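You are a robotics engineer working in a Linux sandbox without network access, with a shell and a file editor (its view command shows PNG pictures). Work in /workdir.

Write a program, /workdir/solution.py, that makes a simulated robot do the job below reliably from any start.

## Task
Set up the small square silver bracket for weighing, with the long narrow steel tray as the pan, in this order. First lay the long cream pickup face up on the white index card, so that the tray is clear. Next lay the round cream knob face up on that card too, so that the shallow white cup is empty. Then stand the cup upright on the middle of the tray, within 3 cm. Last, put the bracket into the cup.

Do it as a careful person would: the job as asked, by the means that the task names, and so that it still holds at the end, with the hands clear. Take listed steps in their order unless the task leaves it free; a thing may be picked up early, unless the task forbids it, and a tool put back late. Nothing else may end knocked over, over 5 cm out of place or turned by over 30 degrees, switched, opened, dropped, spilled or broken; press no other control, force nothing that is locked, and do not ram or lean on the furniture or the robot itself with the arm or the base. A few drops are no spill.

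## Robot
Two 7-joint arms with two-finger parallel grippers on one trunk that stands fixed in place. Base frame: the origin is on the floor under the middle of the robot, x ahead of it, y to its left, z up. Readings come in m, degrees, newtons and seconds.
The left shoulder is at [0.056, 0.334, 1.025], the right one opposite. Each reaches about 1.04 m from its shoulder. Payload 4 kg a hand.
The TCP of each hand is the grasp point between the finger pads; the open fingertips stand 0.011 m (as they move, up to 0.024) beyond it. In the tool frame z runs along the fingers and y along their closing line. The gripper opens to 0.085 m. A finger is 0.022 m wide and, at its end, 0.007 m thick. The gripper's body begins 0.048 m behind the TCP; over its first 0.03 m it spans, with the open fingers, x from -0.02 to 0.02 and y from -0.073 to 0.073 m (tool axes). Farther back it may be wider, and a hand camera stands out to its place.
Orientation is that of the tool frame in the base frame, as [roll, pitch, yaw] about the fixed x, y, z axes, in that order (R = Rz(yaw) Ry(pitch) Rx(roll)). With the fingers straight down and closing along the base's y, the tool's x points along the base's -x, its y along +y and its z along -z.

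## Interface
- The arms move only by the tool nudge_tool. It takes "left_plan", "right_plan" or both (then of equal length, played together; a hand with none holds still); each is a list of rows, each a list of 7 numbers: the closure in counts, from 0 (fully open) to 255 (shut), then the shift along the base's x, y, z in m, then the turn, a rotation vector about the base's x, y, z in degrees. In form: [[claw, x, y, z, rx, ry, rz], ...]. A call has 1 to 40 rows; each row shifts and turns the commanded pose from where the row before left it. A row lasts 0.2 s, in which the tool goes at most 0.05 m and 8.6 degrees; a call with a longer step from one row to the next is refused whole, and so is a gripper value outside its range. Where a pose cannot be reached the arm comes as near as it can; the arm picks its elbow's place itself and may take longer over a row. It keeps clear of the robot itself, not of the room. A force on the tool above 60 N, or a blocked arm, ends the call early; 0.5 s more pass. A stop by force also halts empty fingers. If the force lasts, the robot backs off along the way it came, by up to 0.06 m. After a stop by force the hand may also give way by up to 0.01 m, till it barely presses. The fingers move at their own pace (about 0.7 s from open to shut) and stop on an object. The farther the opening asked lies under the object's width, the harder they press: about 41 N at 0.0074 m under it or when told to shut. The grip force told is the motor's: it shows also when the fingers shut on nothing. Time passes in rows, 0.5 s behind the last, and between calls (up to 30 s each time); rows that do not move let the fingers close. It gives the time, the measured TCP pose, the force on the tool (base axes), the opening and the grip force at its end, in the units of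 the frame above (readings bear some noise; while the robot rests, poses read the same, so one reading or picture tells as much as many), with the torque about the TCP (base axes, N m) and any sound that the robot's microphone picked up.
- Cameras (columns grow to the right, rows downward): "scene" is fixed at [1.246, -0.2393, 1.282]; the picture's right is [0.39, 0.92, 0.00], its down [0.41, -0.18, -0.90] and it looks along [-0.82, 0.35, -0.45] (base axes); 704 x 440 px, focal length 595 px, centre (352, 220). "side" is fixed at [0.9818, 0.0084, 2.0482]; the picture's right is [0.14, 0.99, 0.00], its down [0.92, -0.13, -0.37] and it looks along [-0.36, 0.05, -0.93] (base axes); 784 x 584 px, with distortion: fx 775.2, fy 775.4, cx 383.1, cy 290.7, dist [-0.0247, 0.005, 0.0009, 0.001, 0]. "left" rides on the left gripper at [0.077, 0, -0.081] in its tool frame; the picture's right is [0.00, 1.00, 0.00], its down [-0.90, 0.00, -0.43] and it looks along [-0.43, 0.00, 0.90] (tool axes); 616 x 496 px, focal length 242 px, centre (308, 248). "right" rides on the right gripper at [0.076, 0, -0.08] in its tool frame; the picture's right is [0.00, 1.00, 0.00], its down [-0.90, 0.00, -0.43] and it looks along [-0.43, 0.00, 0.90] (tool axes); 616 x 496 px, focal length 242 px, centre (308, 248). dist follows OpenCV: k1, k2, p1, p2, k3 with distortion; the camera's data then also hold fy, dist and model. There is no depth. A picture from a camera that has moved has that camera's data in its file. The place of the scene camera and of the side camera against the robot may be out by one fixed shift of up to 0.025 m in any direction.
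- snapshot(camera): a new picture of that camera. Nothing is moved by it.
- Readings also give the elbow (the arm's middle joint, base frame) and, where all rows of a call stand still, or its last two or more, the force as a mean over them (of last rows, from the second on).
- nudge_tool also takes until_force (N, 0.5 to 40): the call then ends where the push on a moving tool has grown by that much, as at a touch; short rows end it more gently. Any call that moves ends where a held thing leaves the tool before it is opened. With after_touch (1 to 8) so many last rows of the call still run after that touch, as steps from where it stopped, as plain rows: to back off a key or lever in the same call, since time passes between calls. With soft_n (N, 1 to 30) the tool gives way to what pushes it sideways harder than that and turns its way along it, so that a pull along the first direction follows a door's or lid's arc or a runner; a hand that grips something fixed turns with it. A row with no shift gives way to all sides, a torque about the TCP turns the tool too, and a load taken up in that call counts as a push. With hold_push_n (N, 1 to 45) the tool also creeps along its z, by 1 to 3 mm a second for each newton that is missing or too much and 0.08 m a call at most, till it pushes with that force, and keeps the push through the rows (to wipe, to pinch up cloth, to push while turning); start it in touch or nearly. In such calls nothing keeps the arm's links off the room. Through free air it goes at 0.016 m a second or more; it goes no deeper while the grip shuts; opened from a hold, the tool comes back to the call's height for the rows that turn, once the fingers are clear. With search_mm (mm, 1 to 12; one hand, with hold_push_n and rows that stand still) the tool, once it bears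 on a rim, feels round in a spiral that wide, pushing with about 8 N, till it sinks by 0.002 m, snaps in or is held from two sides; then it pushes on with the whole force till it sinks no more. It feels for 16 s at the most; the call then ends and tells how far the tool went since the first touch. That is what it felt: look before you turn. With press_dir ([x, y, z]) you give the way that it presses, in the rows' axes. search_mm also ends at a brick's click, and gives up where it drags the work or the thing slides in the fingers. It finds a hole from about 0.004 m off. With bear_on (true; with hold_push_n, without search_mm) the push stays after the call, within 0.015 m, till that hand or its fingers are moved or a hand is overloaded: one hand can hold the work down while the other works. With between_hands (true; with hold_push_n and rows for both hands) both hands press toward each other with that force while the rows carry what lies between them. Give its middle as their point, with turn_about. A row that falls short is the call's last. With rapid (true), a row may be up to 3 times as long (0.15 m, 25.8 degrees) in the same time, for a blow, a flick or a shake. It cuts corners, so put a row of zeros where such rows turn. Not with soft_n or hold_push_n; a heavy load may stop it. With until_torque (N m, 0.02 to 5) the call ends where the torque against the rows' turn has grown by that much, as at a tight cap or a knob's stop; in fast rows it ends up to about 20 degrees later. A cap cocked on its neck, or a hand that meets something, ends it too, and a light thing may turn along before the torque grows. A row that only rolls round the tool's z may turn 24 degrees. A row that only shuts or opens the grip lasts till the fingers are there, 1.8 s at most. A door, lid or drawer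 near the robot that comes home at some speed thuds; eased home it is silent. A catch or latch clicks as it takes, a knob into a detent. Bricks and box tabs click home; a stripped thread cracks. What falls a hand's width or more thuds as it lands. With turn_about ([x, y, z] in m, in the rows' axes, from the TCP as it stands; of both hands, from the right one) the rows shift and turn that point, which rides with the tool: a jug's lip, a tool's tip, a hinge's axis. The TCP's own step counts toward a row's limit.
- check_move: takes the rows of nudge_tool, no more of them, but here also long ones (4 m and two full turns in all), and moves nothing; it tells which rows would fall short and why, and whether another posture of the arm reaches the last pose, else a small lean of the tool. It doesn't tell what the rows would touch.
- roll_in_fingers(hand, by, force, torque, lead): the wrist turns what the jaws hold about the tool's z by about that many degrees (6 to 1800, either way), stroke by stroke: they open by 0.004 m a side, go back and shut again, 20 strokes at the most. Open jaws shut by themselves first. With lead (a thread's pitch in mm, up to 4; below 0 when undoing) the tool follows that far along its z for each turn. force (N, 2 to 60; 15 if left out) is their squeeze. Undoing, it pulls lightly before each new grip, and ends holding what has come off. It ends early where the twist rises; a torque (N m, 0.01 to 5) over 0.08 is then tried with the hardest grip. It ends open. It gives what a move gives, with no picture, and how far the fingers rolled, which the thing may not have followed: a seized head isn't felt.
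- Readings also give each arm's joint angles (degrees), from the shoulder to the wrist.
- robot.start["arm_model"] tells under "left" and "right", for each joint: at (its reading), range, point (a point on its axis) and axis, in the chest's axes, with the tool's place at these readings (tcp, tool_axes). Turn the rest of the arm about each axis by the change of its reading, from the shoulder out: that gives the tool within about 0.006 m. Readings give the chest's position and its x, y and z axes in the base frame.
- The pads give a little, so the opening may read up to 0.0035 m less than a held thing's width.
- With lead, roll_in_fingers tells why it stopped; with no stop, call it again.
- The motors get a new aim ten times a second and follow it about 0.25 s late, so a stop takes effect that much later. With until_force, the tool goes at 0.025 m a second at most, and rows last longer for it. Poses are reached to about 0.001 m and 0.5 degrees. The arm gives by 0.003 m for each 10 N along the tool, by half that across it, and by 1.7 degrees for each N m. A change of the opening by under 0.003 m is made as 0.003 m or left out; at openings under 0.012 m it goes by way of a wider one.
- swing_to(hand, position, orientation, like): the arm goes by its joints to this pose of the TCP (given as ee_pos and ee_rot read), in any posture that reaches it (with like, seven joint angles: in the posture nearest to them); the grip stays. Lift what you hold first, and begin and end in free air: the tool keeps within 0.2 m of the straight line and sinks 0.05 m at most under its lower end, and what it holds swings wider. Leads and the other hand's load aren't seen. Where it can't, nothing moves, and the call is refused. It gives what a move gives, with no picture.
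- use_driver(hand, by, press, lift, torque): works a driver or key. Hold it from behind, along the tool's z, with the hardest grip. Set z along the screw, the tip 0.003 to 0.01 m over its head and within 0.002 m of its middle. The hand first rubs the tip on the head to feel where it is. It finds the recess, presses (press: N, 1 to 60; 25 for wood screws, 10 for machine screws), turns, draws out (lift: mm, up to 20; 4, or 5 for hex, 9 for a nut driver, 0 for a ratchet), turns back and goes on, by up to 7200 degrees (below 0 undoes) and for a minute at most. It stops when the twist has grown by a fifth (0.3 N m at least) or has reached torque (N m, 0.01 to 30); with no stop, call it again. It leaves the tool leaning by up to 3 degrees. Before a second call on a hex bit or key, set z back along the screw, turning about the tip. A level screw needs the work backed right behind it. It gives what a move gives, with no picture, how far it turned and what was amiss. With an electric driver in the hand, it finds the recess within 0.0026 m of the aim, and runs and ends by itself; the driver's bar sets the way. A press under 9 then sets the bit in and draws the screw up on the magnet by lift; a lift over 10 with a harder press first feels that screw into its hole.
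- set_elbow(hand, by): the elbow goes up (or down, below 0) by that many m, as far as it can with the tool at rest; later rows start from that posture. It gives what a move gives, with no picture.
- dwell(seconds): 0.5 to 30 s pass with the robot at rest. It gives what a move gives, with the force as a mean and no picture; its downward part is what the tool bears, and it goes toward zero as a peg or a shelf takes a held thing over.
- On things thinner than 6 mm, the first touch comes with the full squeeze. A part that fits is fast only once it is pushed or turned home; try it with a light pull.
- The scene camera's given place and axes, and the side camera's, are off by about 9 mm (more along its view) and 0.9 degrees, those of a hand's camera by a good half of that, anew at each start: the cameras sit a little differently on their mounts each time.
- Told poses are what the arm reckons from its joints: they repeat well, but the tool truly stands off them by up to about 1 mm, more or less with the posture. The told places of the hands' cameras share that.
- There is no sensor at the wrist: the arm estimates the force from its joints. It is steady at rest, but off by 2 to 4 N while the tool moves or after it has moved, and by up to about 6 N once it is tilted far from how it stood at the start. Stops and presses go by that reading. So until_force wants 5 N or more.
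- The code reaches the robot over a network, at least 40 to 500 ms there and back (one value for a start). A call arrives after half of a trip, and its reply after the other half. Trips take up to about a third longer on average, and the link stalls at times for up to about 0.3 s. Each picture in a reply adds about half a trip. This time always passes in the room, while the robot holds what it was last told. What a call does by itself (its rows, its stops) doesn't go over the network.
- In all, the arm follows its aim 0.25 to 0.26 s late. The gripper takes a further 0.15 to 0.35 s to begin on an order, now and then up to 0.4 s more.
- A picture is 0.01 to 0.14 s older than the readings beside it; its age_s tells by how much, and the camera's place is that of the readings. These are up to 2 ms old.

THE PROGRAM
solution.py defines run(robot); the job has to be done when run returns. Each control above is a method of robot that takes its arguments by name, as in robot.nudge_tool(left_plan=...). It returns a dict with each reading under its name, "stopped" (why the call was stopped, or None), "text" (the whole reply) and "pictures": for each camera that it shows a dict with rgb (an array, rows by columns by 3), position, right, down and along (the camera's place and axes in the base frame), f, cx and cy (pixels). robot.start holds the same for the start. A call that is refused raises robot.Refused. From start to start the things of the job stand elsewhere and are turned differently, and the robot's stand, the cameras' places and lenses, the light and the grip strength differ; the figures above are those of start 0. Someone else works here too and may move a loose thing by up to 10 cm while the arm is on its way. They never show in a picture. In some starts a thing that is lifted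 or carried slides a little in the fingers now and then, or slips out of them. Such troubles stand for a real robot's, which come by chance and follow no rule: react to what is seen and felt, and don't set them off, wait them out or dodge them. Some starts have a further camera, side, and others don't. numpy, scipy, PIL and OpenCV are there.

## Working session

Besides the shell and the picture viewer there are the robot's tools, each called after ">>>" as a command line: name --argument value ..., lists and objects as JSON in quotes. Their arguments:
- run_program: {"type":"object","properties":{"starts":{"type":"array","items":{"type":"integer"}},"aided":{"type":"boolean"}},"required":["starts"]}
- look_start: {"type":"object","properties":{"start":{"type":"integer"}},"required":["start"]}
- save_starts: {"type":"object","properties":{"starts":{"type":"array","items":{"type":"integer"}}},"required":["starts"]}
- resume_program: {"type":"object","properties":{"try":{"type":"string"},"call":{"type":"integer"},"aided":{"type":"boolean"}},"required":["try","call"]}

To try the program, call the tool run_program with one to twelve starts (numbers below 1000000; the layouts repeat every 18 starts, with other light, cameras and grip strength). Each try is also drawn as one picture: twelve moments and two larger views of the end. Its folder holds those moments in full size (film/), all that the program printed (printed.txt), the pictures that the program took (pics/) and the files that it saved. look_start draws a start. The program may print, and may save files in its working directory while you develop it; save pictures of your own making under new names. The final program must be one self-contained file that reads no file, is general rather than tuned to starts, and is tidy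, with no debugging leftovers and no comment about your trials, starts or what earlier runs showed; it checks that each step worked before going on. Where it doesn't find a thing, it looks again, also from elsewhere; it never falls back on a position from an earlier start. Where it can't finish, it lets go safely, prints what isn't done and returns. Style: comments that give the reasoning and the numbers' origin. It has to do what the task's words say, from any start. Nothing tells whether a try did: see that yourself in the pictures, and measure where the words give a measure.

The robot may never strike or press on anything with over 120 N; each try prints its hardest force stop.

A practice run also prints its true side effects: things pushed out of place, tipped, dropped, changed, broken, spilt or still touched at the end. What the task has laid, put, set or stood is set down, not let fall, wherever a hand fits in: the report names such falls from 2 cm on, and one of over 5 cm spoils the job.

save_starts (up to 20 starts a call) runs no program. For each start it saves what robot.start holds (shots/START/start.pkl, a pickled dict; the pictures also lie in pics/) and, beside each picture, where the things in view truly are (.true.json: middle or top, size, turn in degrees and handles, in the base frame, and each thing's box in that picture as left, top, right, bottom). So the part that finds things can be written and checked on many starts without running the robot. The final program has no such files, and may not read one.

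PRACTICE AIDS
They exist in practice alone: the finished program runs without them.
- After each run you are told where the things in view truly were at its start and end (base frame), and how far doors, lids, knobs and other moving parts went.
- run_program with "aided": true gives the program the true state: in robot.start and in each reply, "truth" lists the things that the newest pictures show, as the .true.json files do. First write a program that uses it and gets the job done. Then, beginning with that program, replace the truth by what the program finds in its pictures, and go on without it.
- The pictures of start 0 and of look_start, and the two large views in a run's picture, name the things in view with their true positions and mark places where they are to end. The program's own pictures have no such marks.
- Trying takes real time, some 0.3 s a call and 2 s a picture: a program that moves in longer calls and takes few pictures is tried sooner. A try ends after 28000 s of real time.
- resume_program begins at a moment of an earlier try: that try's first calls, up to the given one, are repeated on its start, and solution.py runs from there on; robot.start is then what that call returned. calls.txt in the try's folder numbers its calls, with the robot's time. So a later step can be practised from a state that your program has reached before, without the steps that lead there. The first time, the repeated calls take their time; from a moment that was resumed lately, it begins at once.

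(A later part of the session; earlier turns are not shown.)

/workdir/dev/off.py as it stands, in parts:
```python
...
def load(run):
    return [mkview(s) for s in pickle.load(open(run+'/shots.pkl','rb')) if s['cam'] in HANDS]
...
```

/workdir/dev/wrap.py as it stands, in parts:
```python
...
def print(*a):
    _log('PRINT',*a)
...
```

>>> run_program --starts '[8010,8011,8012,8013,8014,8015,8016,8017,8018,8019,8020,8021]' --aided false

```text
start 8010: the program ran to its end; ended at 275 s after 119 calls; force stops 0; side effects: none; picture: runs/060_start8010/film.png
truly, at the start (base frame, m): cream spare pickup middle [0.662, 0.049, 0.811], turned -66.0 degrees; white index card middle [0.655, -0.19, 0.8], turned -90.0 degrees; control knob middle [0.675, 0.33, 0.81], turned -90.0 degrees; white parts cup middle [0.675, 0.33, 0.815], turned -90.0 degrees; steel iron tray top [0.655, 0.08, 0.804], turned -90.0 degrees; jack bracket middle [0.732, 0.106, 0.802], turned -177.0 degrees; steel iron tray middle [0.655, 0.08, 0.806], turned -90.0 degrees; nine volt battery middle [0.755, -0.172, 0.808], turned -90.0 degrees
truly, at the end (base frame, m): cream spare pickup middle [0.639, -0.182, 0.808], turned -80.0 degrees; white index card middle [0.655, -0.19, 0.8], turned -90.0 degrees; control knob middle [0.672, -0.157, 0.806], turned -113.0 degrees; white parts cup middle [0.653, 0.075, 0.827], turned -91.0 degrees; steel iron tray top [0.655, 0.08, 0.804], turned -90.0 degrees; jack bracket middle [0.653, 0.073, 0.818], turned -115.0 degrees
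truly, parts that move: third tuning peg turns from 0 (shut) to 360 (open) degrees: 0 at the start, 0 to 0 on the way, 0 at the end; second tuning peg turns from 0 (shut) to 360 (open) degrees: 0 at the start, 0 to 0 on the way, 0 at the end; third string post turns from 0 (shut) to 360 (open) degrees: 0 at the start, 0 to 0 on the way, 0 at the end; second string post turns from 0 (shut) to 360 (open) degrees: 0 at the start, 0 to 0 on the way, 0 at the end; ink pad lid turns from 0 (shut) to 115 (open) degrees: -0 at the start, -0 to -0 on the way, -0 at the end
All four steps are done.

start 8011: the program ran to its end; ended at 331 s after 135 calls; force stops 0; side effects: none; picture: runs/060_start8011/film.png
truly, at the start (base frame, m): cream spare pickup middle [0.656, 0.128, 0.811], turned 91.0 degrees; white index card middle [0.655, -0.24, 0.8], turned -90.0 degrees; control knob middle [0.675, 0.28, 0.81], turned -90.0 degrees; white parts cup middle [0.675, 0.28, 0.815], turned -90.0 degrees; steel iron tray top [0.655, 0.03, 0.804], turned -90.0 degrees; jack bracket middle [0.764, 0.069, 0.802], turned -128.0 degrees; steel iron tray middle [0.655, 0.03, 0.806], turned -90.0 degrees; nine volt battery middle [0.755, -0.222, 0.808], turned -90.0 degrees
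truly, at the end (base frame, m): cream spare pickup middle [0.667, -0.231, 0.808], turned 90.0 degrees; white index card middle [0.655, -0.24, 0.8], turned -90.0 degrees; control knob middle [0.638, -0.203, 0.806], turned -114.0 degrees; white parts cup middle [0.653, 0.037, 0.827], turned -87.0 degrees; steel iron tray top [0.655, 0.03, 0.804], turned -90.0 degrees; jack bracket middle [0.653, 0.038, 0.818], turned -117.0 degrees; nine volt battery middle [0.755, -0.222, 0.808], turned -90.0 degrees
truly, parts that move: third tuning peg turns from 0 (shut) to 360 (open) degrees: 0 at the start, 0 to 0 on the way, 0 at the end; second tuning peg turns from 0 (shut) to 360 (open) degrees: 0 at the start, 0 to 0 on the way, 0 at the end; first tuning peg turns from 0 (shut) to 360 (open) degrees: 0 at the start, 0 to 0 on the way, 0 at the end; third string post turns from 0 (shut) to 360 (open) degrees: 0 at the start, 0 to 0 on the way, 0 at the end; second string post turns from 0 (shut) to 360 (open) degrees: 0 at the start, 0 to 0 on the way, 0 at the end; sixth string post turns from 0 (shut) to 360 (open) degrees: -0 at the start, -0 to -0 on the way, -0 at the end; ink pad lid turns from 0 (shut) to 115 (open) degrees: -0 at the start, -0 to -0 on the way, -0 at the end; first string post turns from 0 (shut) to 360 (open) degrees: 0 at the start, 0 to 0 on the way, 0 at the end
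Looking again: the pickup has been moved
All four steps are done.

start 8012: the program ran to its end; ended at 263 s after 112 calls; force stops 0; side effects: none; picture: runs/060_start8012/film.png
truly, at the start (base frame, m): cream spare pickup middle [0.655, -0.1, 0.811], turned -90.0 degrees; white index card middle [0.655, -0.29, 0.8], turned -90.0 degrees; control knob middle [0.675, 0.23, 0.81], turned -90.0 degrees; white parts cup middle [0.675, 0.23, 0.815], turned -90.0 degrees; steel iron tray top [0.655, -0.02, 0.804], turned -90.0 degrees; jack bracket middle [0.76, -0.197, 0.802], turned -7.0 degrees; steel iron tray middle [0.655, -0.02, 0.806], turned -90.0 degrees; nine volt battery middle [0.755, -0.272, 0.808], turned -90.0 degrees
truly, at the end (base frame, m): cream spare pickup middle [0.668, -0.281, 0.808], turned -90.0 degrees; white index card middle [0.655, -0.29, 0.8], turned -90.0 degrees; control knob middle [0.637, -0.314, 0.806], turned -132.0 degrees; white parts cup middle [0.656, -0.017, 0.827], turned -80.0 degrees; steel iron tray top [0.655, -0.02, 0.804], turned -90.0 degrees; jack bracket middle [0.655, -0.019, 0.818], turned -62.0 degrees; nine volt battery middle [0.755, -0.272, 0.808], turned -90.0 degrees
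truly, parts that move: third tuning peg turns from 0 (shut) to 360 (open) degrees: 0 at the start, 0 to 0 on the way, 0 at the end; second tuning peg turns from 0 (shut) to 360 (open) degrees: 0 at the start, 0 to 0 on the way, 0 at the end; first tuning peg turns from 0 (shut) to 360 (open) degrees: 0 at the start, 0 to 0 on the way, 0 at the end; third string post turns from 0 (shut) to 360 (open) degrees: 0 at the start, 0 to 0 on the way, 0 at the end; second string post turns from 0 (shut) to 360 (open) degrees: 0 at the start, 0 to 0 on the way, 0 at the end; first string post turns from 0 (shut) to 360 (open) degrees: 0 at the start, 0 to 0 on the way, 0 at the end; ink pad lid turns from 0 (shut) to 115 (open) degrees: -0 at the start, -0 to -0 on the way, -0 at the end
All four steps are done.

start 8013: the program ran to its end; ended at 300 s after 128 calls; force stops 0; side effects: none; picture: runs/060_start8013/film.png
truly, at the start (base frame, m): cream spare pickup middle [0.558, 0.066, 0.811], turned -108.0 degrees; white index card middle [0.555, -0.24, 0.8], turned -90.0 degrees; control knob middle [0.575, 0.28, 0.81], turned -90.0 degrees; white parts cup middle [0.575, 0.28, 0.815], turned -90.0 degrees; steel iron tray top [0.555, 0.03, 0.804], turned -90.0 degrees; jack bracket middle [0.676, -0.15, 0.802], turned 79.0 degrees; steel iron tray middle [0.555, 0.03, 0.806], turned -90.0 degrees; nine volt battery middle [0.655, -0.222, 0.808], turned -90.0 degrees
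truly, at the end (base frame, m): cream spare pickup middle [0.541, -0.234, 0.808], turned -90.0 degrees; white index card middle [0.555, -0.24, 0.8], turned -90.0 degrees; control knob middle [0.572, -0.203, 0.806], turned -85.0 degrees; white parts cup middle [0.554, 0.027, 0.827], turned -86.0 degrees; steel iron tray top [0.555, 0.03, 0.804], turned -90.0 degrees; jack bracket middle [0.555, 0.027, 0.818], turned 126.0 degrees; nine volt battery middle [0.655, -0.222, 0.808], turned -90.0 degrees; rubber stamp middle [0.8, -0.46, 0.839], turned -90.0 degrees; ink pad lid middle [0.785, -0.565, 0.814], turned to -0.0 degrees (shut 0.0, open 115.0); black ink pad middle [0.787, -0.565, 0.806], turned -90.0 degrees; first tuning peg middle [0.849, 0.385, 0.833], turned to 0.0 degrees (shut 0.0, open 360.0); second tuning peg middle [0.849, 0.351, 0.833], turned to 0.0 degrees (shut 0.0, open 360.0)
truly, parts that move: third tuning peg turns from 0 (shut) to 360 (open) degrees: 0 at the start, 0 to 0 on the way, 0 at the end; third string post turns from 0 (shut) to 360 (open) degrees: 0 at the start, 0 to 0 on the way, 0 at the end; second tuning peg turns from 0 (shut) to 360 (open) degrees: 0 at the start, 0 to 0 on the way, 0 at the end; second string post turns from 0 (shut) to 360 (open) degrees: 0 at the start, 0 to 0 on the way, 0 at the end; first tuning peg turns from 0 (shut) to 360 (open) degrees: 0 at the start, 0 to 0 on the way, 0 at the end; first string post turns from 0 (shut) to 360 (open) degrees: 0 at the start, 0 to 0 on the way, 0 at the end; sixth string post turns from 0 (shut) to 360 (open) degrees: -0 at the start, -0 to -0 on the way, -0 at the end; ink pad lid turns from 0 (shut) to 115 (open) degrees: -0 at the start, -0 to -0 on the way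, -0 at the end
Looking again: the pickup has been moved
All four steps are done.

start 8014: the program ran to its end; ended at 982 s after 437 calls; force stops 0; side effects: none; picture: runs/060_start8014/film.png
truly, at the start (base frame, m): cream spare pickup middle [0.605, 0.067, 0.811], turned 117.0 degrees; white index card middle [0.605, -0.19, 0.8], turned -90.0 degrees; control knob middle [0.625, 0.33, 0.81], turned -90.0 degrees; white parts cup middle [0.625, 0.33, 0.815], turned -90.0 degrees; steel iron tray top [0.605, 0.08, 0.804], turned -90.0 degrees; jack bracket middle [0.65, -0.29, 0.802], turned -114.0 degrees; steel iron tray middle [0.605, 0.08, 0.806], turned -90.0 degrees
truly, at the end (base frame, m): cream spare pickup middle [0.619, -0.182, 0.808], turned 90.0 degrees; white index card middle [0.605, -0.19, 0.8], turned -90.0 degrees; control knob middle [0.585, -0.154, 0.806], turned 0.0 degrees; white parts cup middle [0.609, 0.077, 0.827], turned -90.0 degrees; steel iron tray top [0.61, 0.082, 0.804], turned -89.0 degrees; jack bracket middle [0.608, 0.073, 0.818], turned -52.0 degrees; nine volt battery middle [0.705, -0.172, 0.808], turned -90.0 degrees; rubber stamp middle [0.85, -0.41, 0.839], turned -90.0 degrees
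truly, parts that move: third tuning peg turns from 0 (shut) to 360 (open) degrees: 0 at the start, 0 to 0 on the way, 0 at the end; second tuning peg turns from 0 (shut) to 360 (open) degrees: 0 at the start, 0 to 0 on the way, 0 at the end; first tuning peg turns from 0 (shut) to 360 (open) degrees: 0 at the start, 0 to 0 on the way, 0 at the end; third string post turns from 0 (shut) to 360 (open) degrees: 0 at the start, 0 to 0 on the way, 0 at the end; second string post turns from 0 (shut) to 360 (open) degrees: 0 at the start, 0 to 0 on the way, 0 at the end; ink pad lid turns from 0 (shut) to 115 (open) degrees: -0 at the start, -0 to -0 on the way, -0 at the end; first string post turns from 0 (shut) to 360 (open) degrees: 0 at the start, 0 to 0 on the way, 0 at the end; sixth string post turns from 0 (shut) to 360 (open) degrees: -0 at the start, -0 to -0 on the way, -0 at the end
Looking again: the card has not been found
Looking again: stopped in row 34 (left hand): the held thing left the tool; the commanded pose is now the measured one
Looking again: the fingers met something on their way down to the knob
Looking again: the knob is not squarely between the fingers
Looking again: the knob is not squarely between the fingers
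Looking again: stopped in row 14 (left hand): the held thing left the tool; the commanded pose is now the measured one
Looking again: the bracket is not seen upright where it was set down
All four steps are done.

start 8015: the program ran to its end; ended at 345 s after 149 calls; force stops 0; side effects: none; picture: runs/060_start8015/film.png
truly, at the start (base frame, m): cream spare pickup middle [0.697, 0.094, 0.811], turned -73.0 degrees; white index card middle [0.705, -0.14, 0.8], turned -90.0 degrees; control knob middle [0.725, 0.38, 0.81], turned -90.0 degrees; white parts cup middle [0.725, 0.38, 0.815], turned -90.0 degrees; steel iron tray top [0.705, 0.13, 0.804], turned -90.0 degrees; jack bracket middle [0.739, -0.244, 0.802], turned -35.0 degrees; nine volt battery middle [0.805, -0.122, 0.808], turned -90.0 degrees; steel iron tray middle [0.705, 0.13, 0.806], turned -90.0 degrees
truly, at the end (base frame, m): cream spare pickup middle [0.718, -0.149, 0.808], turned -90.0 degrees; white index card middle [0.705, -0.14, 0.8], turned -90.0 degrees; control knob middle [0.684, -0.104, 0.806], turned -144.0 degrees; white parts cup middle [0.707, 0.132, 0.827], turned -95.0 degrees; steel iron tray top [0.705, 0.13, 0.804], turned -90.0 degrees; jack bracket middle [0.705, 0.13, 0.818], turned -55.0 degrees
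truly, parts that move: ink pad lid turns from 0 (shut) to 115 (open) degrees: -0 at the start, -0 to -0 on the way, -0 at the end; third tuning peg turns from 0 (shut) to 360 (open) degrees: 0 at the start, 0 to 0 on the way, 0 at the end; third string post turns from 0 (shut) to 360 (open) degrees: 0 at the start, 0 to 0 on the way, 0 at the end; first tuning peg turns from 0 (shut) to 360 (open) degrees: 0 at the start, 0 to 0 on the way, 0 at the end; second tuning peg turns from 0 (shut) to 360 (open) degrees: 0 at the start, 0 to 0 on the way, 0 at the end; second string post turns from 0 (shut) to 360 (open) degrees: 0 at the start, 0 to 0 on the way, 0 at the end; fifth string post turns from 0 (shut) to 360 (open) degrees: -0 at the start, -0 to -0 on the way, -0 at the end; sixth string post turns from 0 (shut) to 360 (open) degrees: -0 at the start, -0 to -0 on the way, -0 at the end
Looking again: stopped in row 10 (right hand): the held thing left the tool; the commanded pose is now the measured one
All four steps are done.

start 8016: the program ran to its end; ended at 298 s after 112 calls; force stops 0; side effects: none; picture: runs/060_start8016/film.png
truly, at the start (base frame, m): cream spare pickup middle [0.649, 0.132, 0.811], turned 87.0 degrees; white index card middle [0.655, -0.24, 0.8], turned -90.0 degrees; control knob middle [0.675, 0.28, 0.81], turned -90.0 degrees; white parts cup middle [0.675, 0.28, 0.815], turned -90.0 degrees; steel iron tray top [0.655, 0.03, 0.804], turned -90.0 degrees; jack bracket middle [0.723, -0.275, 0.802], turned 116.0 degrees; steel iron tray middle [0.655, 0.03, 0.806], turned -90.0 degrees; nine volt battery middle [0.755, -0.222, 0.808], turned -90.0 degrees
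truly, at the end (base frame, m): cream spare pickup middle [0.67, -0.234, 0.808], turned 90.0 degrees; white index card middle [0.655, -0.24, 0.8], turned -90.0 degrees; control knob middle [0.637, -0.206, 0.806], turned -113.0 degrees; white parts cup middle [0.654, 0.031, 0.827], turned -84.0 degrees; steel iron tray top [0.655, 0.03, 0.804], turned -90.0 degrees; jack bracket middle [0.653, 0.029, 0.818], turned 121.0 degrees; nine volt battery middle [0.755, -0.222, 0.808], turned -90.0 degrees
truly, parts that move: third tuning peg turns from 0 (shut) to 360 (open) degrees: 0 at the start, 0 to 0 on the way, 0 at the end; second tuning peg turns from 0 (shut) to 360 (open) degrees: 0 at the start, 0 to 0 on the way, 0 at the end; third string post turns from 0 (shut) to 360 (open) degrees: 0 at the start, 0 to 0 on the way, 0 at the end; second string post turns from 0 (shut) to 360 (open) degrees: 0 at the start, 0 to 0 on the way, 0 at the end; first tuning peg turns from 0 (shut) to 360 (open) degrees: 0 at the start, 0 to 0 on the way, 0 at the end; first string post turns from 0 (shut) to 360 (open) degrees: 0 at the start, 0 to 0 on the way, 0 at the end; fourth string post turns from 0 (shut) to 360 (open) degrees: -0 at the start, -0 to -0 on the way, -0 at the end; fifth string post turns from 0 (shut) to 360 (open) degrees: -0 at the start, -0 to -0 on the way, -0 at the end
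All four steps are done.

start 8017: the program ran to its end; ended at 273 s after 112 calls; force stops 0; side effects: none; picture: runs/060_start8017/film.png
truly, at the start (base frame, m): cream spare pickup middle [0.655, 0.084, 0.811], turned 93.0 degrees; white index card middle [0.655, -0.19, 0.8], turned -90.0 degrees; control knob middle [0.675, 0.33, 0.81], turned -90.0 degrees; white parts cup middle [0.675, 0.33, 0.815], turned -90.0 degrees; steel iron tray top [0.655, 0.08, 0.804], turned -90.0 degrees; jack bracket middle [0.802, -0.131, 0.802], turned 77.0 degrees; steel iron tray middle [0.655, 0.08, 0.806], turned -90.0 degrees; nine volt battery middle [0.755, -0.172, 0.808], turned -90.0 degrees
truly, at the end (base frame, m): cream spare pickup middle [0.669, -0.182, 0.808], turned 90.0 degrees; white index card middle [0.655, -0.19, 0.8], turned -90.0 degrees; control knob middle [0.635, -0.155, 0.806], turned -100.0 degrees; white parts cup middle [0.654, 0.077, 0.827], turned -90.0 degrees; steel iron tray top [0.655, 0.08, 0.804], turned -90.0 degrees; jack bracket middle [0.655, 0.078, 0.818], turned 125.0 degrees
truly, parts that move: third tuning peg turns from 0 (shut) to 360 (open) degrees: 0 at the start, 0 to 0 on the way, 0 at the end; second tuning peg turns from 0 (shut) to 360 (open) degrees: 0 at the start, 0 to 0 on the way, 0 at the end; third string post turns from 0 (shut) to 360 (open) degrees: 0 at the start, 0 to 0 on the way, 0 at the end; second string post turns from 0 (shut) to 360 (open) degrees: 0 at the start, 0 to 0 on the way, 0 at the end; first tuning peg turns from 0 (shut) to 360 (open) degrees: 0 at the start, 0 to 0 on the way, 0 at the end; ink pad lid turns from 0 (shut) to 115 (open) degrees: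 -0 at the start, -0 to -0 on the way, -0 at the end
All four steps are done.

start 8018: the program ran to its end; ended at 266 s after 112 calls; force stops 0; side effects: none; picture: runs/060_start8018/film.png
truly, at the start (base frame, m): cream spare pickup middle [0.755, 0.0, 0.811], turned -90.0 degrees; white index card middle [0.755, -0.19, 0.8], turned -90.0 degrees; control knob middle [0.775, 0.33, 0.81], turned -90.0 degrees; white parts cup middle [0.775, 0.33, 0.815], turned -90.0 degrees; steel iron tray top [0.755, 0.08, 0.804], turned -90.0 degrees; jack bracket middle [0.858, 0.135, 0.802], turned -42.0 degrees; nine volt battery middle [0.855, -0.172, 0.808], turned -90.0 degrees; steel iron tray middle [0.755, 0.08, 0.806], turned -90.0 degrees
truly, at the end (base frame, m): cream spare pickup middle [0.77, -0.199, 0.808], turned -87.0 degrees; white index card middle [0.755, -0.19, 0.8], turned -90.0 degrees; control knob middle [0.737, -0.153, 0.806], turned -126.0 degrees; white parts cup middle [0.757, 0.083, 0.827], turned -86.0 degrees; steel iron tray top [0.755, 0.08, 0.804], turned -90.0 degrees; jack bracket middle [0.756, 0.083, 0.818], turned -19.0 degrees
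truly, parts that move: ink pad lid turns from 0 (shut) to 115 (open) degrees: -0 at the start, -0 to -0 on the way, -0 at the end
All four steps are done.

start 8019: the program ran to its end; ended at 294 s after 113 calls; force stops 0; side effects: none; picture: runs/060_start8019/film.png
truly, at the start (base frame, m): cream spare pickup middle [0.702, -0.056, 0.811], turned -115.0 degrees; white index card middle [0.705, -0.24, 0.8], turned -90.0 degrees; control knob middle [0.725, 0.28, 0.81], turned -90.0 degrees; white parts cup middle [0.725, 0.28, 0.815], turned -90.0 degrees; steel iron tray top [0.705, 0.03, 0.804], turned -90.0 degrees; jack bracket middle [0.789, -0.335, 0.802], turned -93.0 degrees; steel iron tray middle [0.705, 0.03, 0.806], turned -90.0 degrees
truly, at the end (base frame, m): cream spare pickup middle [0.719, -0.231, 0.808], turned -91.0 degrees; white index card middle [0.705, -0.24, 0.8], turned -90.0 degrees; control knob middle [0.687, -0.202, 0.806], turned -101.0 degrees; white parts cup middle [0.705, 0.035, 0.827], turned -86.0 degrees; steel iron tray top [0.705, 0.03, 0.804], turned -90.0 degrees; jack bracket middle [0.704, 0.033, 0.818], turned -60.0 degrees
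truly, parts that move: third tuning peg turns from 0 (shut) to 360 (open) degrees: 0 at the start, 0 to 0 on the way, 0 at the end; second tuning peg turns from 0 (shut) to 360 (open) degrees: 0 at the start, 0 to 0 on the way, 0 at the end; first tuning peg turns from 0 (shut) to 360 (open) degrees: 0 at the start, 0 to 0 on the way, 0 at the end; ink pad lid turns from 0 (shut) to 115 (open) degrees: -0 at the start, -0 to -0 on the way, -0 at the end
All four steps are done.

start 8020: the program ran to its end; ended at 337 s after 148 calls; force stops 0; side effects: none; picture: runs/060_start8020/film.png
truly, at the start (base frame, m): cream spare pickup middle [0.658, 0.064, 0.811], turned 61.0 degrees; white index card middle [0.655, -0.19, 0.8], turned -90.0 degrees; control knob middle [0.675, 0.33, 0.81], turned -90.0 degrees; white parts cup middle [0.675, 0.33, 0.815], turned -90.0 degrees; steel iron tray top [0.655, 0.08, 0.804], turned -90.0 degrees; jack bracket middle [0.779, 0.132, 0.802], turned 34.0 degrees; steel iron tray middle [0.655, 0.08, 0.806], turned -90.0 degrees; nine volt battery middle [0.755, -0.172, 0.808], turned -90.0 degrees
truly, at the end (base frame, m): cream spare pickup middle [0.669, -0.182, 0.808], turned 90.0 degrees; white index card middle [0.655, -0.19, 0.8], turned -90.0 degrees; control knob middle [0.635, -0.159, 0.806], turned -95.0 degrees; white parts cup middle [0.654, 0.076, 0.827], turned -94.0 degrees; steel iron tray top [0.655, 0.08, 0.804], turned -90.0 degrees; jack bracket middle [0.652, 0.076, 0.818], turned 66.0 degrees
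truly, parts that move: third tuning peg turns from 0 (shut) to 360 (open) degrees: 0 at the start, 0 to 0 on the way, 0 at the end; third string post turns from 0 (shut) to 360 (open) degrees: 0 at the start, 0 to 0 on the way, 0 at the end; second tuning peg turns from 0 (shut) to 360 (open) degrees: 0 at the start, 0 to 0 on the way, 0 at the end; second string post turns from 0 (shut) to 360 (open) degrees: 0 at the start, 0 to 0 on the way, 0 at the end; first tuning peg turns from 0 (shut) to 360 (open) degrees: 0 at the start, 0 to 0 on the way, 0 at the end; first string post turns from 0 (shut) to 360 (open) degrees: 0 at the start, 0 to 0 on the way, 0 at the end; fifth string post turns from 0 (shut) to 360 (open) degrees: -0 at the start, -0 to -0 on the way, -0 at the end; sixth string post turns from 0 (shut) to 360 (open) degrees: -0 at the start, -0 to -0 on the way, -0 at the end
Looking again: stopped in row 5 (left hand): the held thing left the tool; the commanded pose is now the measured one
All four steps are done.

start 8021: the program ran to its end; ended at 251 s after 106 calls; force stops 0; side effects: none; picture: runs/060_start8021/film.png
truly, at the start (base frame, m): cream spare pickup middle [0.655, -0.05, 0.811], turned -90.0 degrees; white index card middle [0.655, -0.24, 0.8], turned -90.0 degrees; control knob middle [0.675, 0.28, 0.81], turned -90.0 degrees; white parts cup middle [0.675, 0.28, 0.815], turned -90.0 degrees; steel iron tray top [0.655, 0.03, 0.804], turned -90.0 degrees; jack bracket middle [0.815, -0.241, 0.802], turned -30.0 degrees; nine volt battery middle [0.755, -0.222, 0.808], turned -90.0 degrees; steel iron tray middle [0.655, 0.03, 0.806], turned -90.0 degrees
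truly, at the end (base frame, m): cream spare pickup middle [0.67, -0.232, 0.808], turned -90.0 degrees; white index card middle [0.655, -0.24, 0.8], turned -90.0 degrees; control knob middle [0.638, -0.205, 0.806], turned -113.0 degrees; white parts cup middle [0.654, 0.035, 0.827], turned -85.0 degrees; steel iron tray top [0.655, 0.03, 0.804], turned -90.0 degrees; jack bracket middle [0.654, 0.036, 0.818], turned -58.0 degrees; nine volt battery middle [0.755, -0.222, 0.808], turned -90.0 degrees
truly, parts that move: first tuning peg turns from 0 (shut) to 360 (open) degrees: 0 at the start, 0 to 0 on the way, 0 at the end; third tuning peg turns from 0 (shut) to 360 (open) degrees: 0 at the start, 0 to 0 on the way, 0 at the end; second tuning peg turns from 0 (shut) to 360 (open) degrees: 0 at the start, 0 to 0 on the way, 0 at the end; third string post turns from 0 (shut) to 360 (open) degrees: 0 at the start, 0 to 0 on the way, 0 at the end; second string post turns from 0 (shut) to 360 (open) degrees: 0 at the start, 0 to 0 on the way, 0 at the end; first string post turns from 0 (shut) to 360 (open) degrees: 0 at the start, 0 to 0 on the way, 0 at the end; ink pad lid turns from 0 (shut) to 115 (open) degrees: -0 at the start, -0 to -0 on the way, -0 at the end; control plate volume knob turns from 0 (shut) to 300 (open) degrees: 0 at the start, 0 to 0 on the way, 0 at the end
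All four steps are done.
```

```bash
cd /workdir && cmp solution.py <(cat src_v9/*.py) && echo same && ls runs | tail -15 && ls runs/060_start8014 && ls runs/060_start8014/pics | tail -20 && cat runs/060_start8014/printed.txt
```

```text
same
057_start9
058_start5
059_start310010
060_start8010
060_start8011
060_start8012
060_start8013
060_start8014
060_start8015
060_start8016
060_start8017
060_start8018
060_start8019
060_start8020
060_start8021
calls.txt
film
film.png
pics
printed.txt
solution.py
466_left.json
466_left.png
467_right.json
467_right.png
469_left.json
469_left.png
470_right.json
470_right.png
474_right.json
474_right.png
476_right.json
476_right.png
478_right.json
478_right.png
480_right.json
480_right.png
482_right.json
482_right.png
484_right.json
484_right.png
Looking again: the card has not been found
Looking again: stopped in row 34 (left hand): the held thing left the tool; the commanded pose is now the measured one
Looking again: the fingers met something on their way down to the knob
Looking again: the knob is not squarely between the fingers
Looking again: the knob is not squarely between the fingers
Looking again: stopped in row 14 (left hand): the held thing left the tool; the commanded pose is now the measured one
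Looking again: the bracket is not seen upright where it was set down
All four steps are done.
```

```bash
cd /workdir && cat dev/crop2.py && wc -l src/*.py
```

```text
# crop2.py run x y z half ncols idx... : rectified crops from a run's own pics (uncalibrated)
import sys,glob,json,cv2,numpy as np
run=sys.argv[1]; x,y,z,half=map(float,sys.argv[2:6]); n=int(sys.argv[6]); ims=[]
for i in sys.argv[7:]:
    f=glob.glob(f'/workdir/runs/{run}/pics/{int(i):03d}_*.png')[0]; c=json.load(open(f[:-3]+'json')); im=cv2.imread(f)
    u=np.linspace(half,-half,300); X,Y=np.meshgrid(x+u,y+u,indexing='ij'); P=np.dstack([X,Y,X*0+z])-c['position']
    L=P@np.array([c['right'],c['down'],c['along']]).T; uv=(L[...,:2]/L[...,2:]*c['f']+[c['cx']-.5,c['cy']-.5]).astype(np.float32)
    o=cv2.remap(im,uv,None,cv2.INTER_CUBIC); cv2.putText(o,f.split('/')[-1][:-4],(3,14),0,0.5,(0,0,255),1); ims.append(o)
while len(ims)%n: ims.append(ims[0]*0)
cv2.imwrite('/workdir/pics/show.png',np.vstack([np.hstack(ims[i:i+n]) for i in range(0,len(ims),n)]))
   71 src/a_head.py
  197 src/b_view.py
  290 src/c_find.py
  174 src/d_scene.py
  332 src/e_plan.py
   89 src/f_arms.py
  515 src/g_job.py
 1668 total
```

View /workdir/runs/060_start8014/film.png

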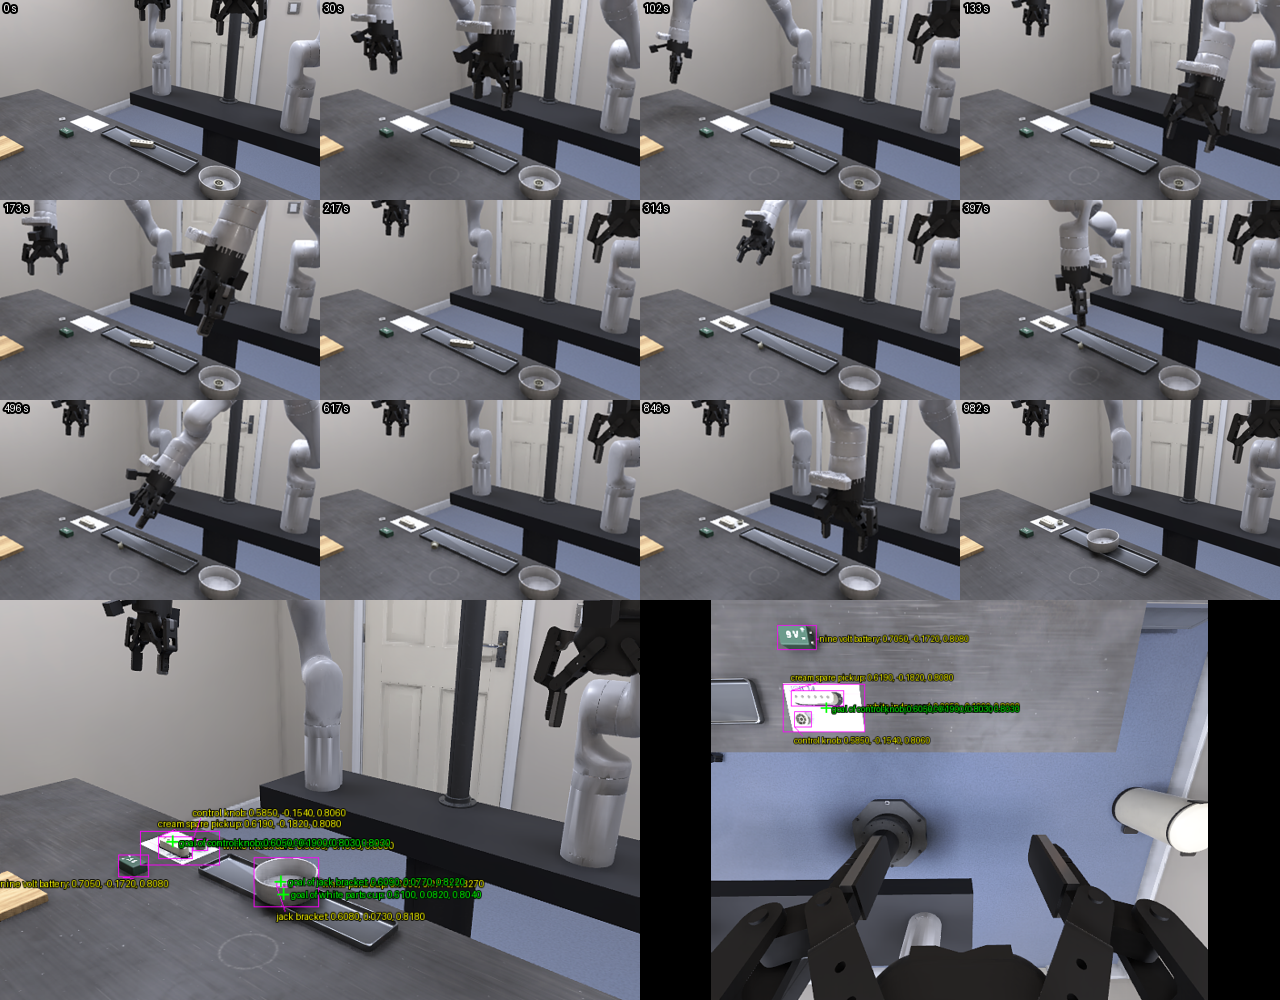

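```bash
cd /workdir && ls runs/060_start8014/pics | grep png | tr '\n' ' ' ; echo; python3 - <<'E'
import glob,json,numpy as np
for f in sorted(glob.glob('/workdir/runs/060_start8014/pics/*.json'))[-70:]:
    c=json.load(open(f)); P=np.array([0.585,-0.154,0.81])-c['position']
    L=np.array([c['right'],c['down'],c['along']])@P
    uv=L[:2]/L[2]*c['f']+[c['cx'],c['cy']]
    if L[2]>0 and 0<uv[0]<616 and 0<uv[1]<496: print(f.split('/')[-1], round(np.linalg.norm(P),3), uv.round())
E
```

```text
000_left.png 000_right.png 000_scene.png 000_side.png 008_left.png 009_right.png 012_left.png 013_right.png 015_left.png 016_right.png 019_left.png 020_right.png 023_left.png 024_right.png 026_left.png 027_right.png 044_left.png 045_right.png 048_left.png 049_right.png 053_left.png 055_left.png 058_left.png 061_left.png 063_left.png 065_left.png 068_left.png 069_right.png 071_left.png 072_right.png 075_left.png 076_right.png 078_left.png 079_right.png 082_left.png 083_right.png 085_left.png 086_right.png 088_left.png 089_right.png 092_left.png 093_right.png 095_left.png 096_right.png 103_left.png 104_right.png 106_left.png 108_right.png 112_left.png 114_left.png 116_left.png 120_right.png 123_right.png 128_right.png 134_right.png 137_left.png 141_left.png 156_left.png 157_right.png 159_left.png 160_right.png 164_right.png 166_right.png 168_right.png 171_left.png 173_left.png 176_left.png 178_left.png 180_left.png 182_left.png 186_right.png 188_right.png 190_right.png 192_right.png 194_right.png 196_right.png 200_left.png 202_left.png 204_left.png 218_left.png 219_right.png 221_left.png 222_right.png 226_left.png 228_left.png 230_left.png 232_left.png 234_left.png 236_left.png 238_left.png 240_left.png 242_left.png 246_right.png 248_right.png 250_right.png 253_left.png 255_left.png 257_left.png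 275_left.png 276_right.png 278_left.png 279_right.png 282_left.png 284_left.png 287_left.png 289_left.png 291_left.png 293_left.png 295_left.png 297_left.png 299_left.png 302_right.png 304_right.png 306_right.png 310_left.png 312_left.png 314_left.png 316_left.png 318_left.png 320_left.png 338_left.png 339_right.png 341_left.png 342_right.png 345_left.png 347_left.png 349_left.png 351_left.png 353_left.png 356_left.png 358_left.png 360_left.png 362_left.png 365_right.png 367_right.png 369_right.png 372_left.png 374_left.png 377_left.png 394_left.png 395_right.png 397_left.png 398_right.png 401_right.png 403_right.png 405_right.png 409_left.png 411_left.png 413_left.png 415_left.png 418_left.png 422_left.png 427_left.png 430_left.png 433_left.png 437_left.png 442_left.png 445_right.png 448_right.png 454_right.png 459_right.png 466_left.png 467_right.png 469_left.png 470_right.png 474_right.png 476_right.png 478_right.png 480_right.png 482_right.png 484_right.png 
279_right.json 0.318 [288. 233.]
282_left.json 0.28 [537. 220.]
284_left.json 0.276 [548. 211.]
287_left.json 0.285 [529. 230.]
295_left.json 0.31 [576. 162.]
297_left.json 0.299 [606. 145.]
299_left.json 0.321 [554. 181.]
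302_right.json 0.21 [264. 281.]
304_right.json 0.215 [266. 270.]
306_right.json 0.204 [263. 291.]
310_left.json 0.28 [535. 221.]
312_left.json 0.276 [548. 211.]
314_left.json 0.284 [530. 230.]
316_left.json 0.273 [528. 240.]
318_left.json 0.272 [529. 230.]
320_left.json 0.275 [525. 247.]
338_left.json 0.467 [518. 239.]
339_right.json 0.364 [256. 238.]
341_left.json 0.416 [496. 207.]
342_right.json 0.318 [285. 235.]
345_left.json 0.273 [526. 235.]
347_left.json 0.272 [531. 231.]
349_left.json 0.274 [524. 246.]
358_left.json 0.311 [578. 163.]
360_left.json 0.299 [605. 146.]
362_left.json 0.321 [553. 181.]
365_right.json 0.209 [264. 280.]
367_right.json 0.215 [267. 270.]
369_right.json 0.203 [262. 291.]
372_left.json 0.274 [529. 237.]
374_left.json 0.272 [527. 227.]
377_left.json 0.274 [526. 247.]
394_left.json 0.48 [530. 241.]
395_right.json 0.36 [270. 242.]
397_left.json 0.428 [512. 208.]
398_right.json 0.314 [300. 241.]
401_right.json 0.21 [266. 282.]
403_right.json 0.214 [267. 270.]
405_right.json 0.203 [264. 292.]
415_left.json 0.343 [603. 340.]
422_left.json 0.147 [307. 287.]
427_left.json 0.189 [307. 244.]
437_left.json 0.26 [568. 293.]
442_left.json 0.291 [515. 261.]
445_right.json 0.26 [196. 378.]
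448_right.json 0.235 [159. 464.]
454_right.json 0.316 [512. 467.]
459_right.json 0.326 [480. 406.]
466_left.json 0.463 [510. 224.]
467_right.json 0.367 [250. 223.]
469_left.json 0.415 [485. 193.]
470_right.json 0.326 [282. 219.]
474_right.json 0.209 [266. 280.]
476_right.json 0.214 [266. 270.]
478_right.json 0.203 [263. 290.]
480_right.json 0.204 [307. 251.]
482_right.json 0.204 [308. 242.]
484_right.json 0.203 [308. 260.]
```

```bash
cd /workdir && python3 dev/crop2.py 060_start8014 0.585 -0.154 0.812 0.025 4 427 445 474 476 478 480 482 484 && cp pics/show.png pics/show_a.png; python3 - <<'E'
import glob,json,numpy as np
for f in sorted(glob.glob('/workdir/runs/060_start8014/pics/*.json'))[:75]:
    c=json.load(open(f)); 
    print(f.split('/')[-1][:-5], np.round(c['position'],2), end='; ')
E
```

```text
000_left [0.32 0.23 1.2 ]; 000_right [ 0.28 -0.11  1.22]; 000_scene [1.1  0.57 1.2 ]; 000_side [0.73 0.06 1.78]; 008_left [0.66 0.22 1.18]; 009_right [ 0.66 -0.22  1.19]; 012_left [0.67 0.13 1.13]; 013_right [ 0.67 -0.13  1.13]; 015_left [0.73 0.21 1.09]; 016_right [ 0.73 -0.21  1.09]; 019_left [0.68 0.25 1.12]; 020_right [ 0.68 -0.25  1.12]; 023_left [0.6  0.18 1.13]; 024_right [ 0.6  -0.18  1.13]; 026_left [0.54 0.24 1.16]; 027_right [ 0.54 -0.24  1.17]; 044_left [0.56 0.29 1.17]; 045_right [ 0.56 -0.09  1.17]; 048_left [0.48 0.26 1.11]; 049_right [ 0.48 -0.06  1.11]; 053_left [0.61 0.07 1.02]; 055_left [0.65 0.04 1.01]; 058_left [0.57 0.08 1.01]; 061_left [0.63 0.33 1.01]; 063_left [0.67 0.33 1.01]; 065_left [0.58 0.33 1.01]; 068_left [0.66 0.22 1.19]; 069_right [ 0.66 -0.22  1.19]; 071_left [0.67 0.13 1.12]; 072_right [ 0.67 -0.13  1.13]; 075_left [0.73 0.21 1.09]; 076_right [ 0.73 -0.21  1.09]; 078_left [0.68 0.25 1.12]; 079_right [ 0.68 -0.25  1.12]; 082_left [0.6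  0.18 1.13]; 083_right [ 0.6  -0.18  1.13]; 085_left [0.54 0.24 1.17]; 086_right [ 0.54 -0.24  1.17]; 088_left [0.63 0.35 1.11]; 089_right [ 0.62 -0.35  1.11]; 092_left [0.71 0.27 1.08]; 093_right [ 0.71 -0.27  1.08]; 095_left [0.68 0.16 1.09]; 096_right [ 0.68 -0.16  1.09]; 103_left [0.57 0.29 1.17]; 104_right [ 0.57 -0.09  1.17]; 106_left [0.49 0.26 1.11]; 108_right [ 0.49 -0.06  1.11]; 112_left [0.63 0.33 1.01]; 114_left [0.67 0.33 1.01]; 116_left [0.58 0.33 1.01]; 120_right [0.57 0.14 0.99]; 123_right [0.57 0.13 0.94]; 128_right [ 0.62 -0.11  0.92]; 134_right [ 0.62 -0.11  0.98]; 137_left [0.67 0.33 1.  ]; 141_left [0.68 0.33 0.96]; 156_left [0.57 0.14 1.17]; 157_right [ 0.57 -0.24  1.17]; 159_left [0.49 0.11 1.11]; 160_right [ 0.49 -0.2   1.11]; 164_right [ 0.65 -0.02  1.01]; 166_right [0.69 0.   1.01]; 168_right [ 0.61 -0.04  1.01]; 171_left [0.63 0.33 1.01]; 173_left [0.67 0.33 1.01]; 176_left [0.58 0.33 1.01]; 178_left [0.61 0.08 1.01]; 180_left [0.65 0.06 1.01]; 182_left [0.57 0.1  1.01]; 186_right [ 0.62 -0.18  1.01]; 188_right [ 0.67 -0.17  1.01]; 190_right [ 0.58 -0.19  1.01]; 192_right [ 0.65 -0.02  1.01]; 194_right [0.69 0.   1.01]; 
```

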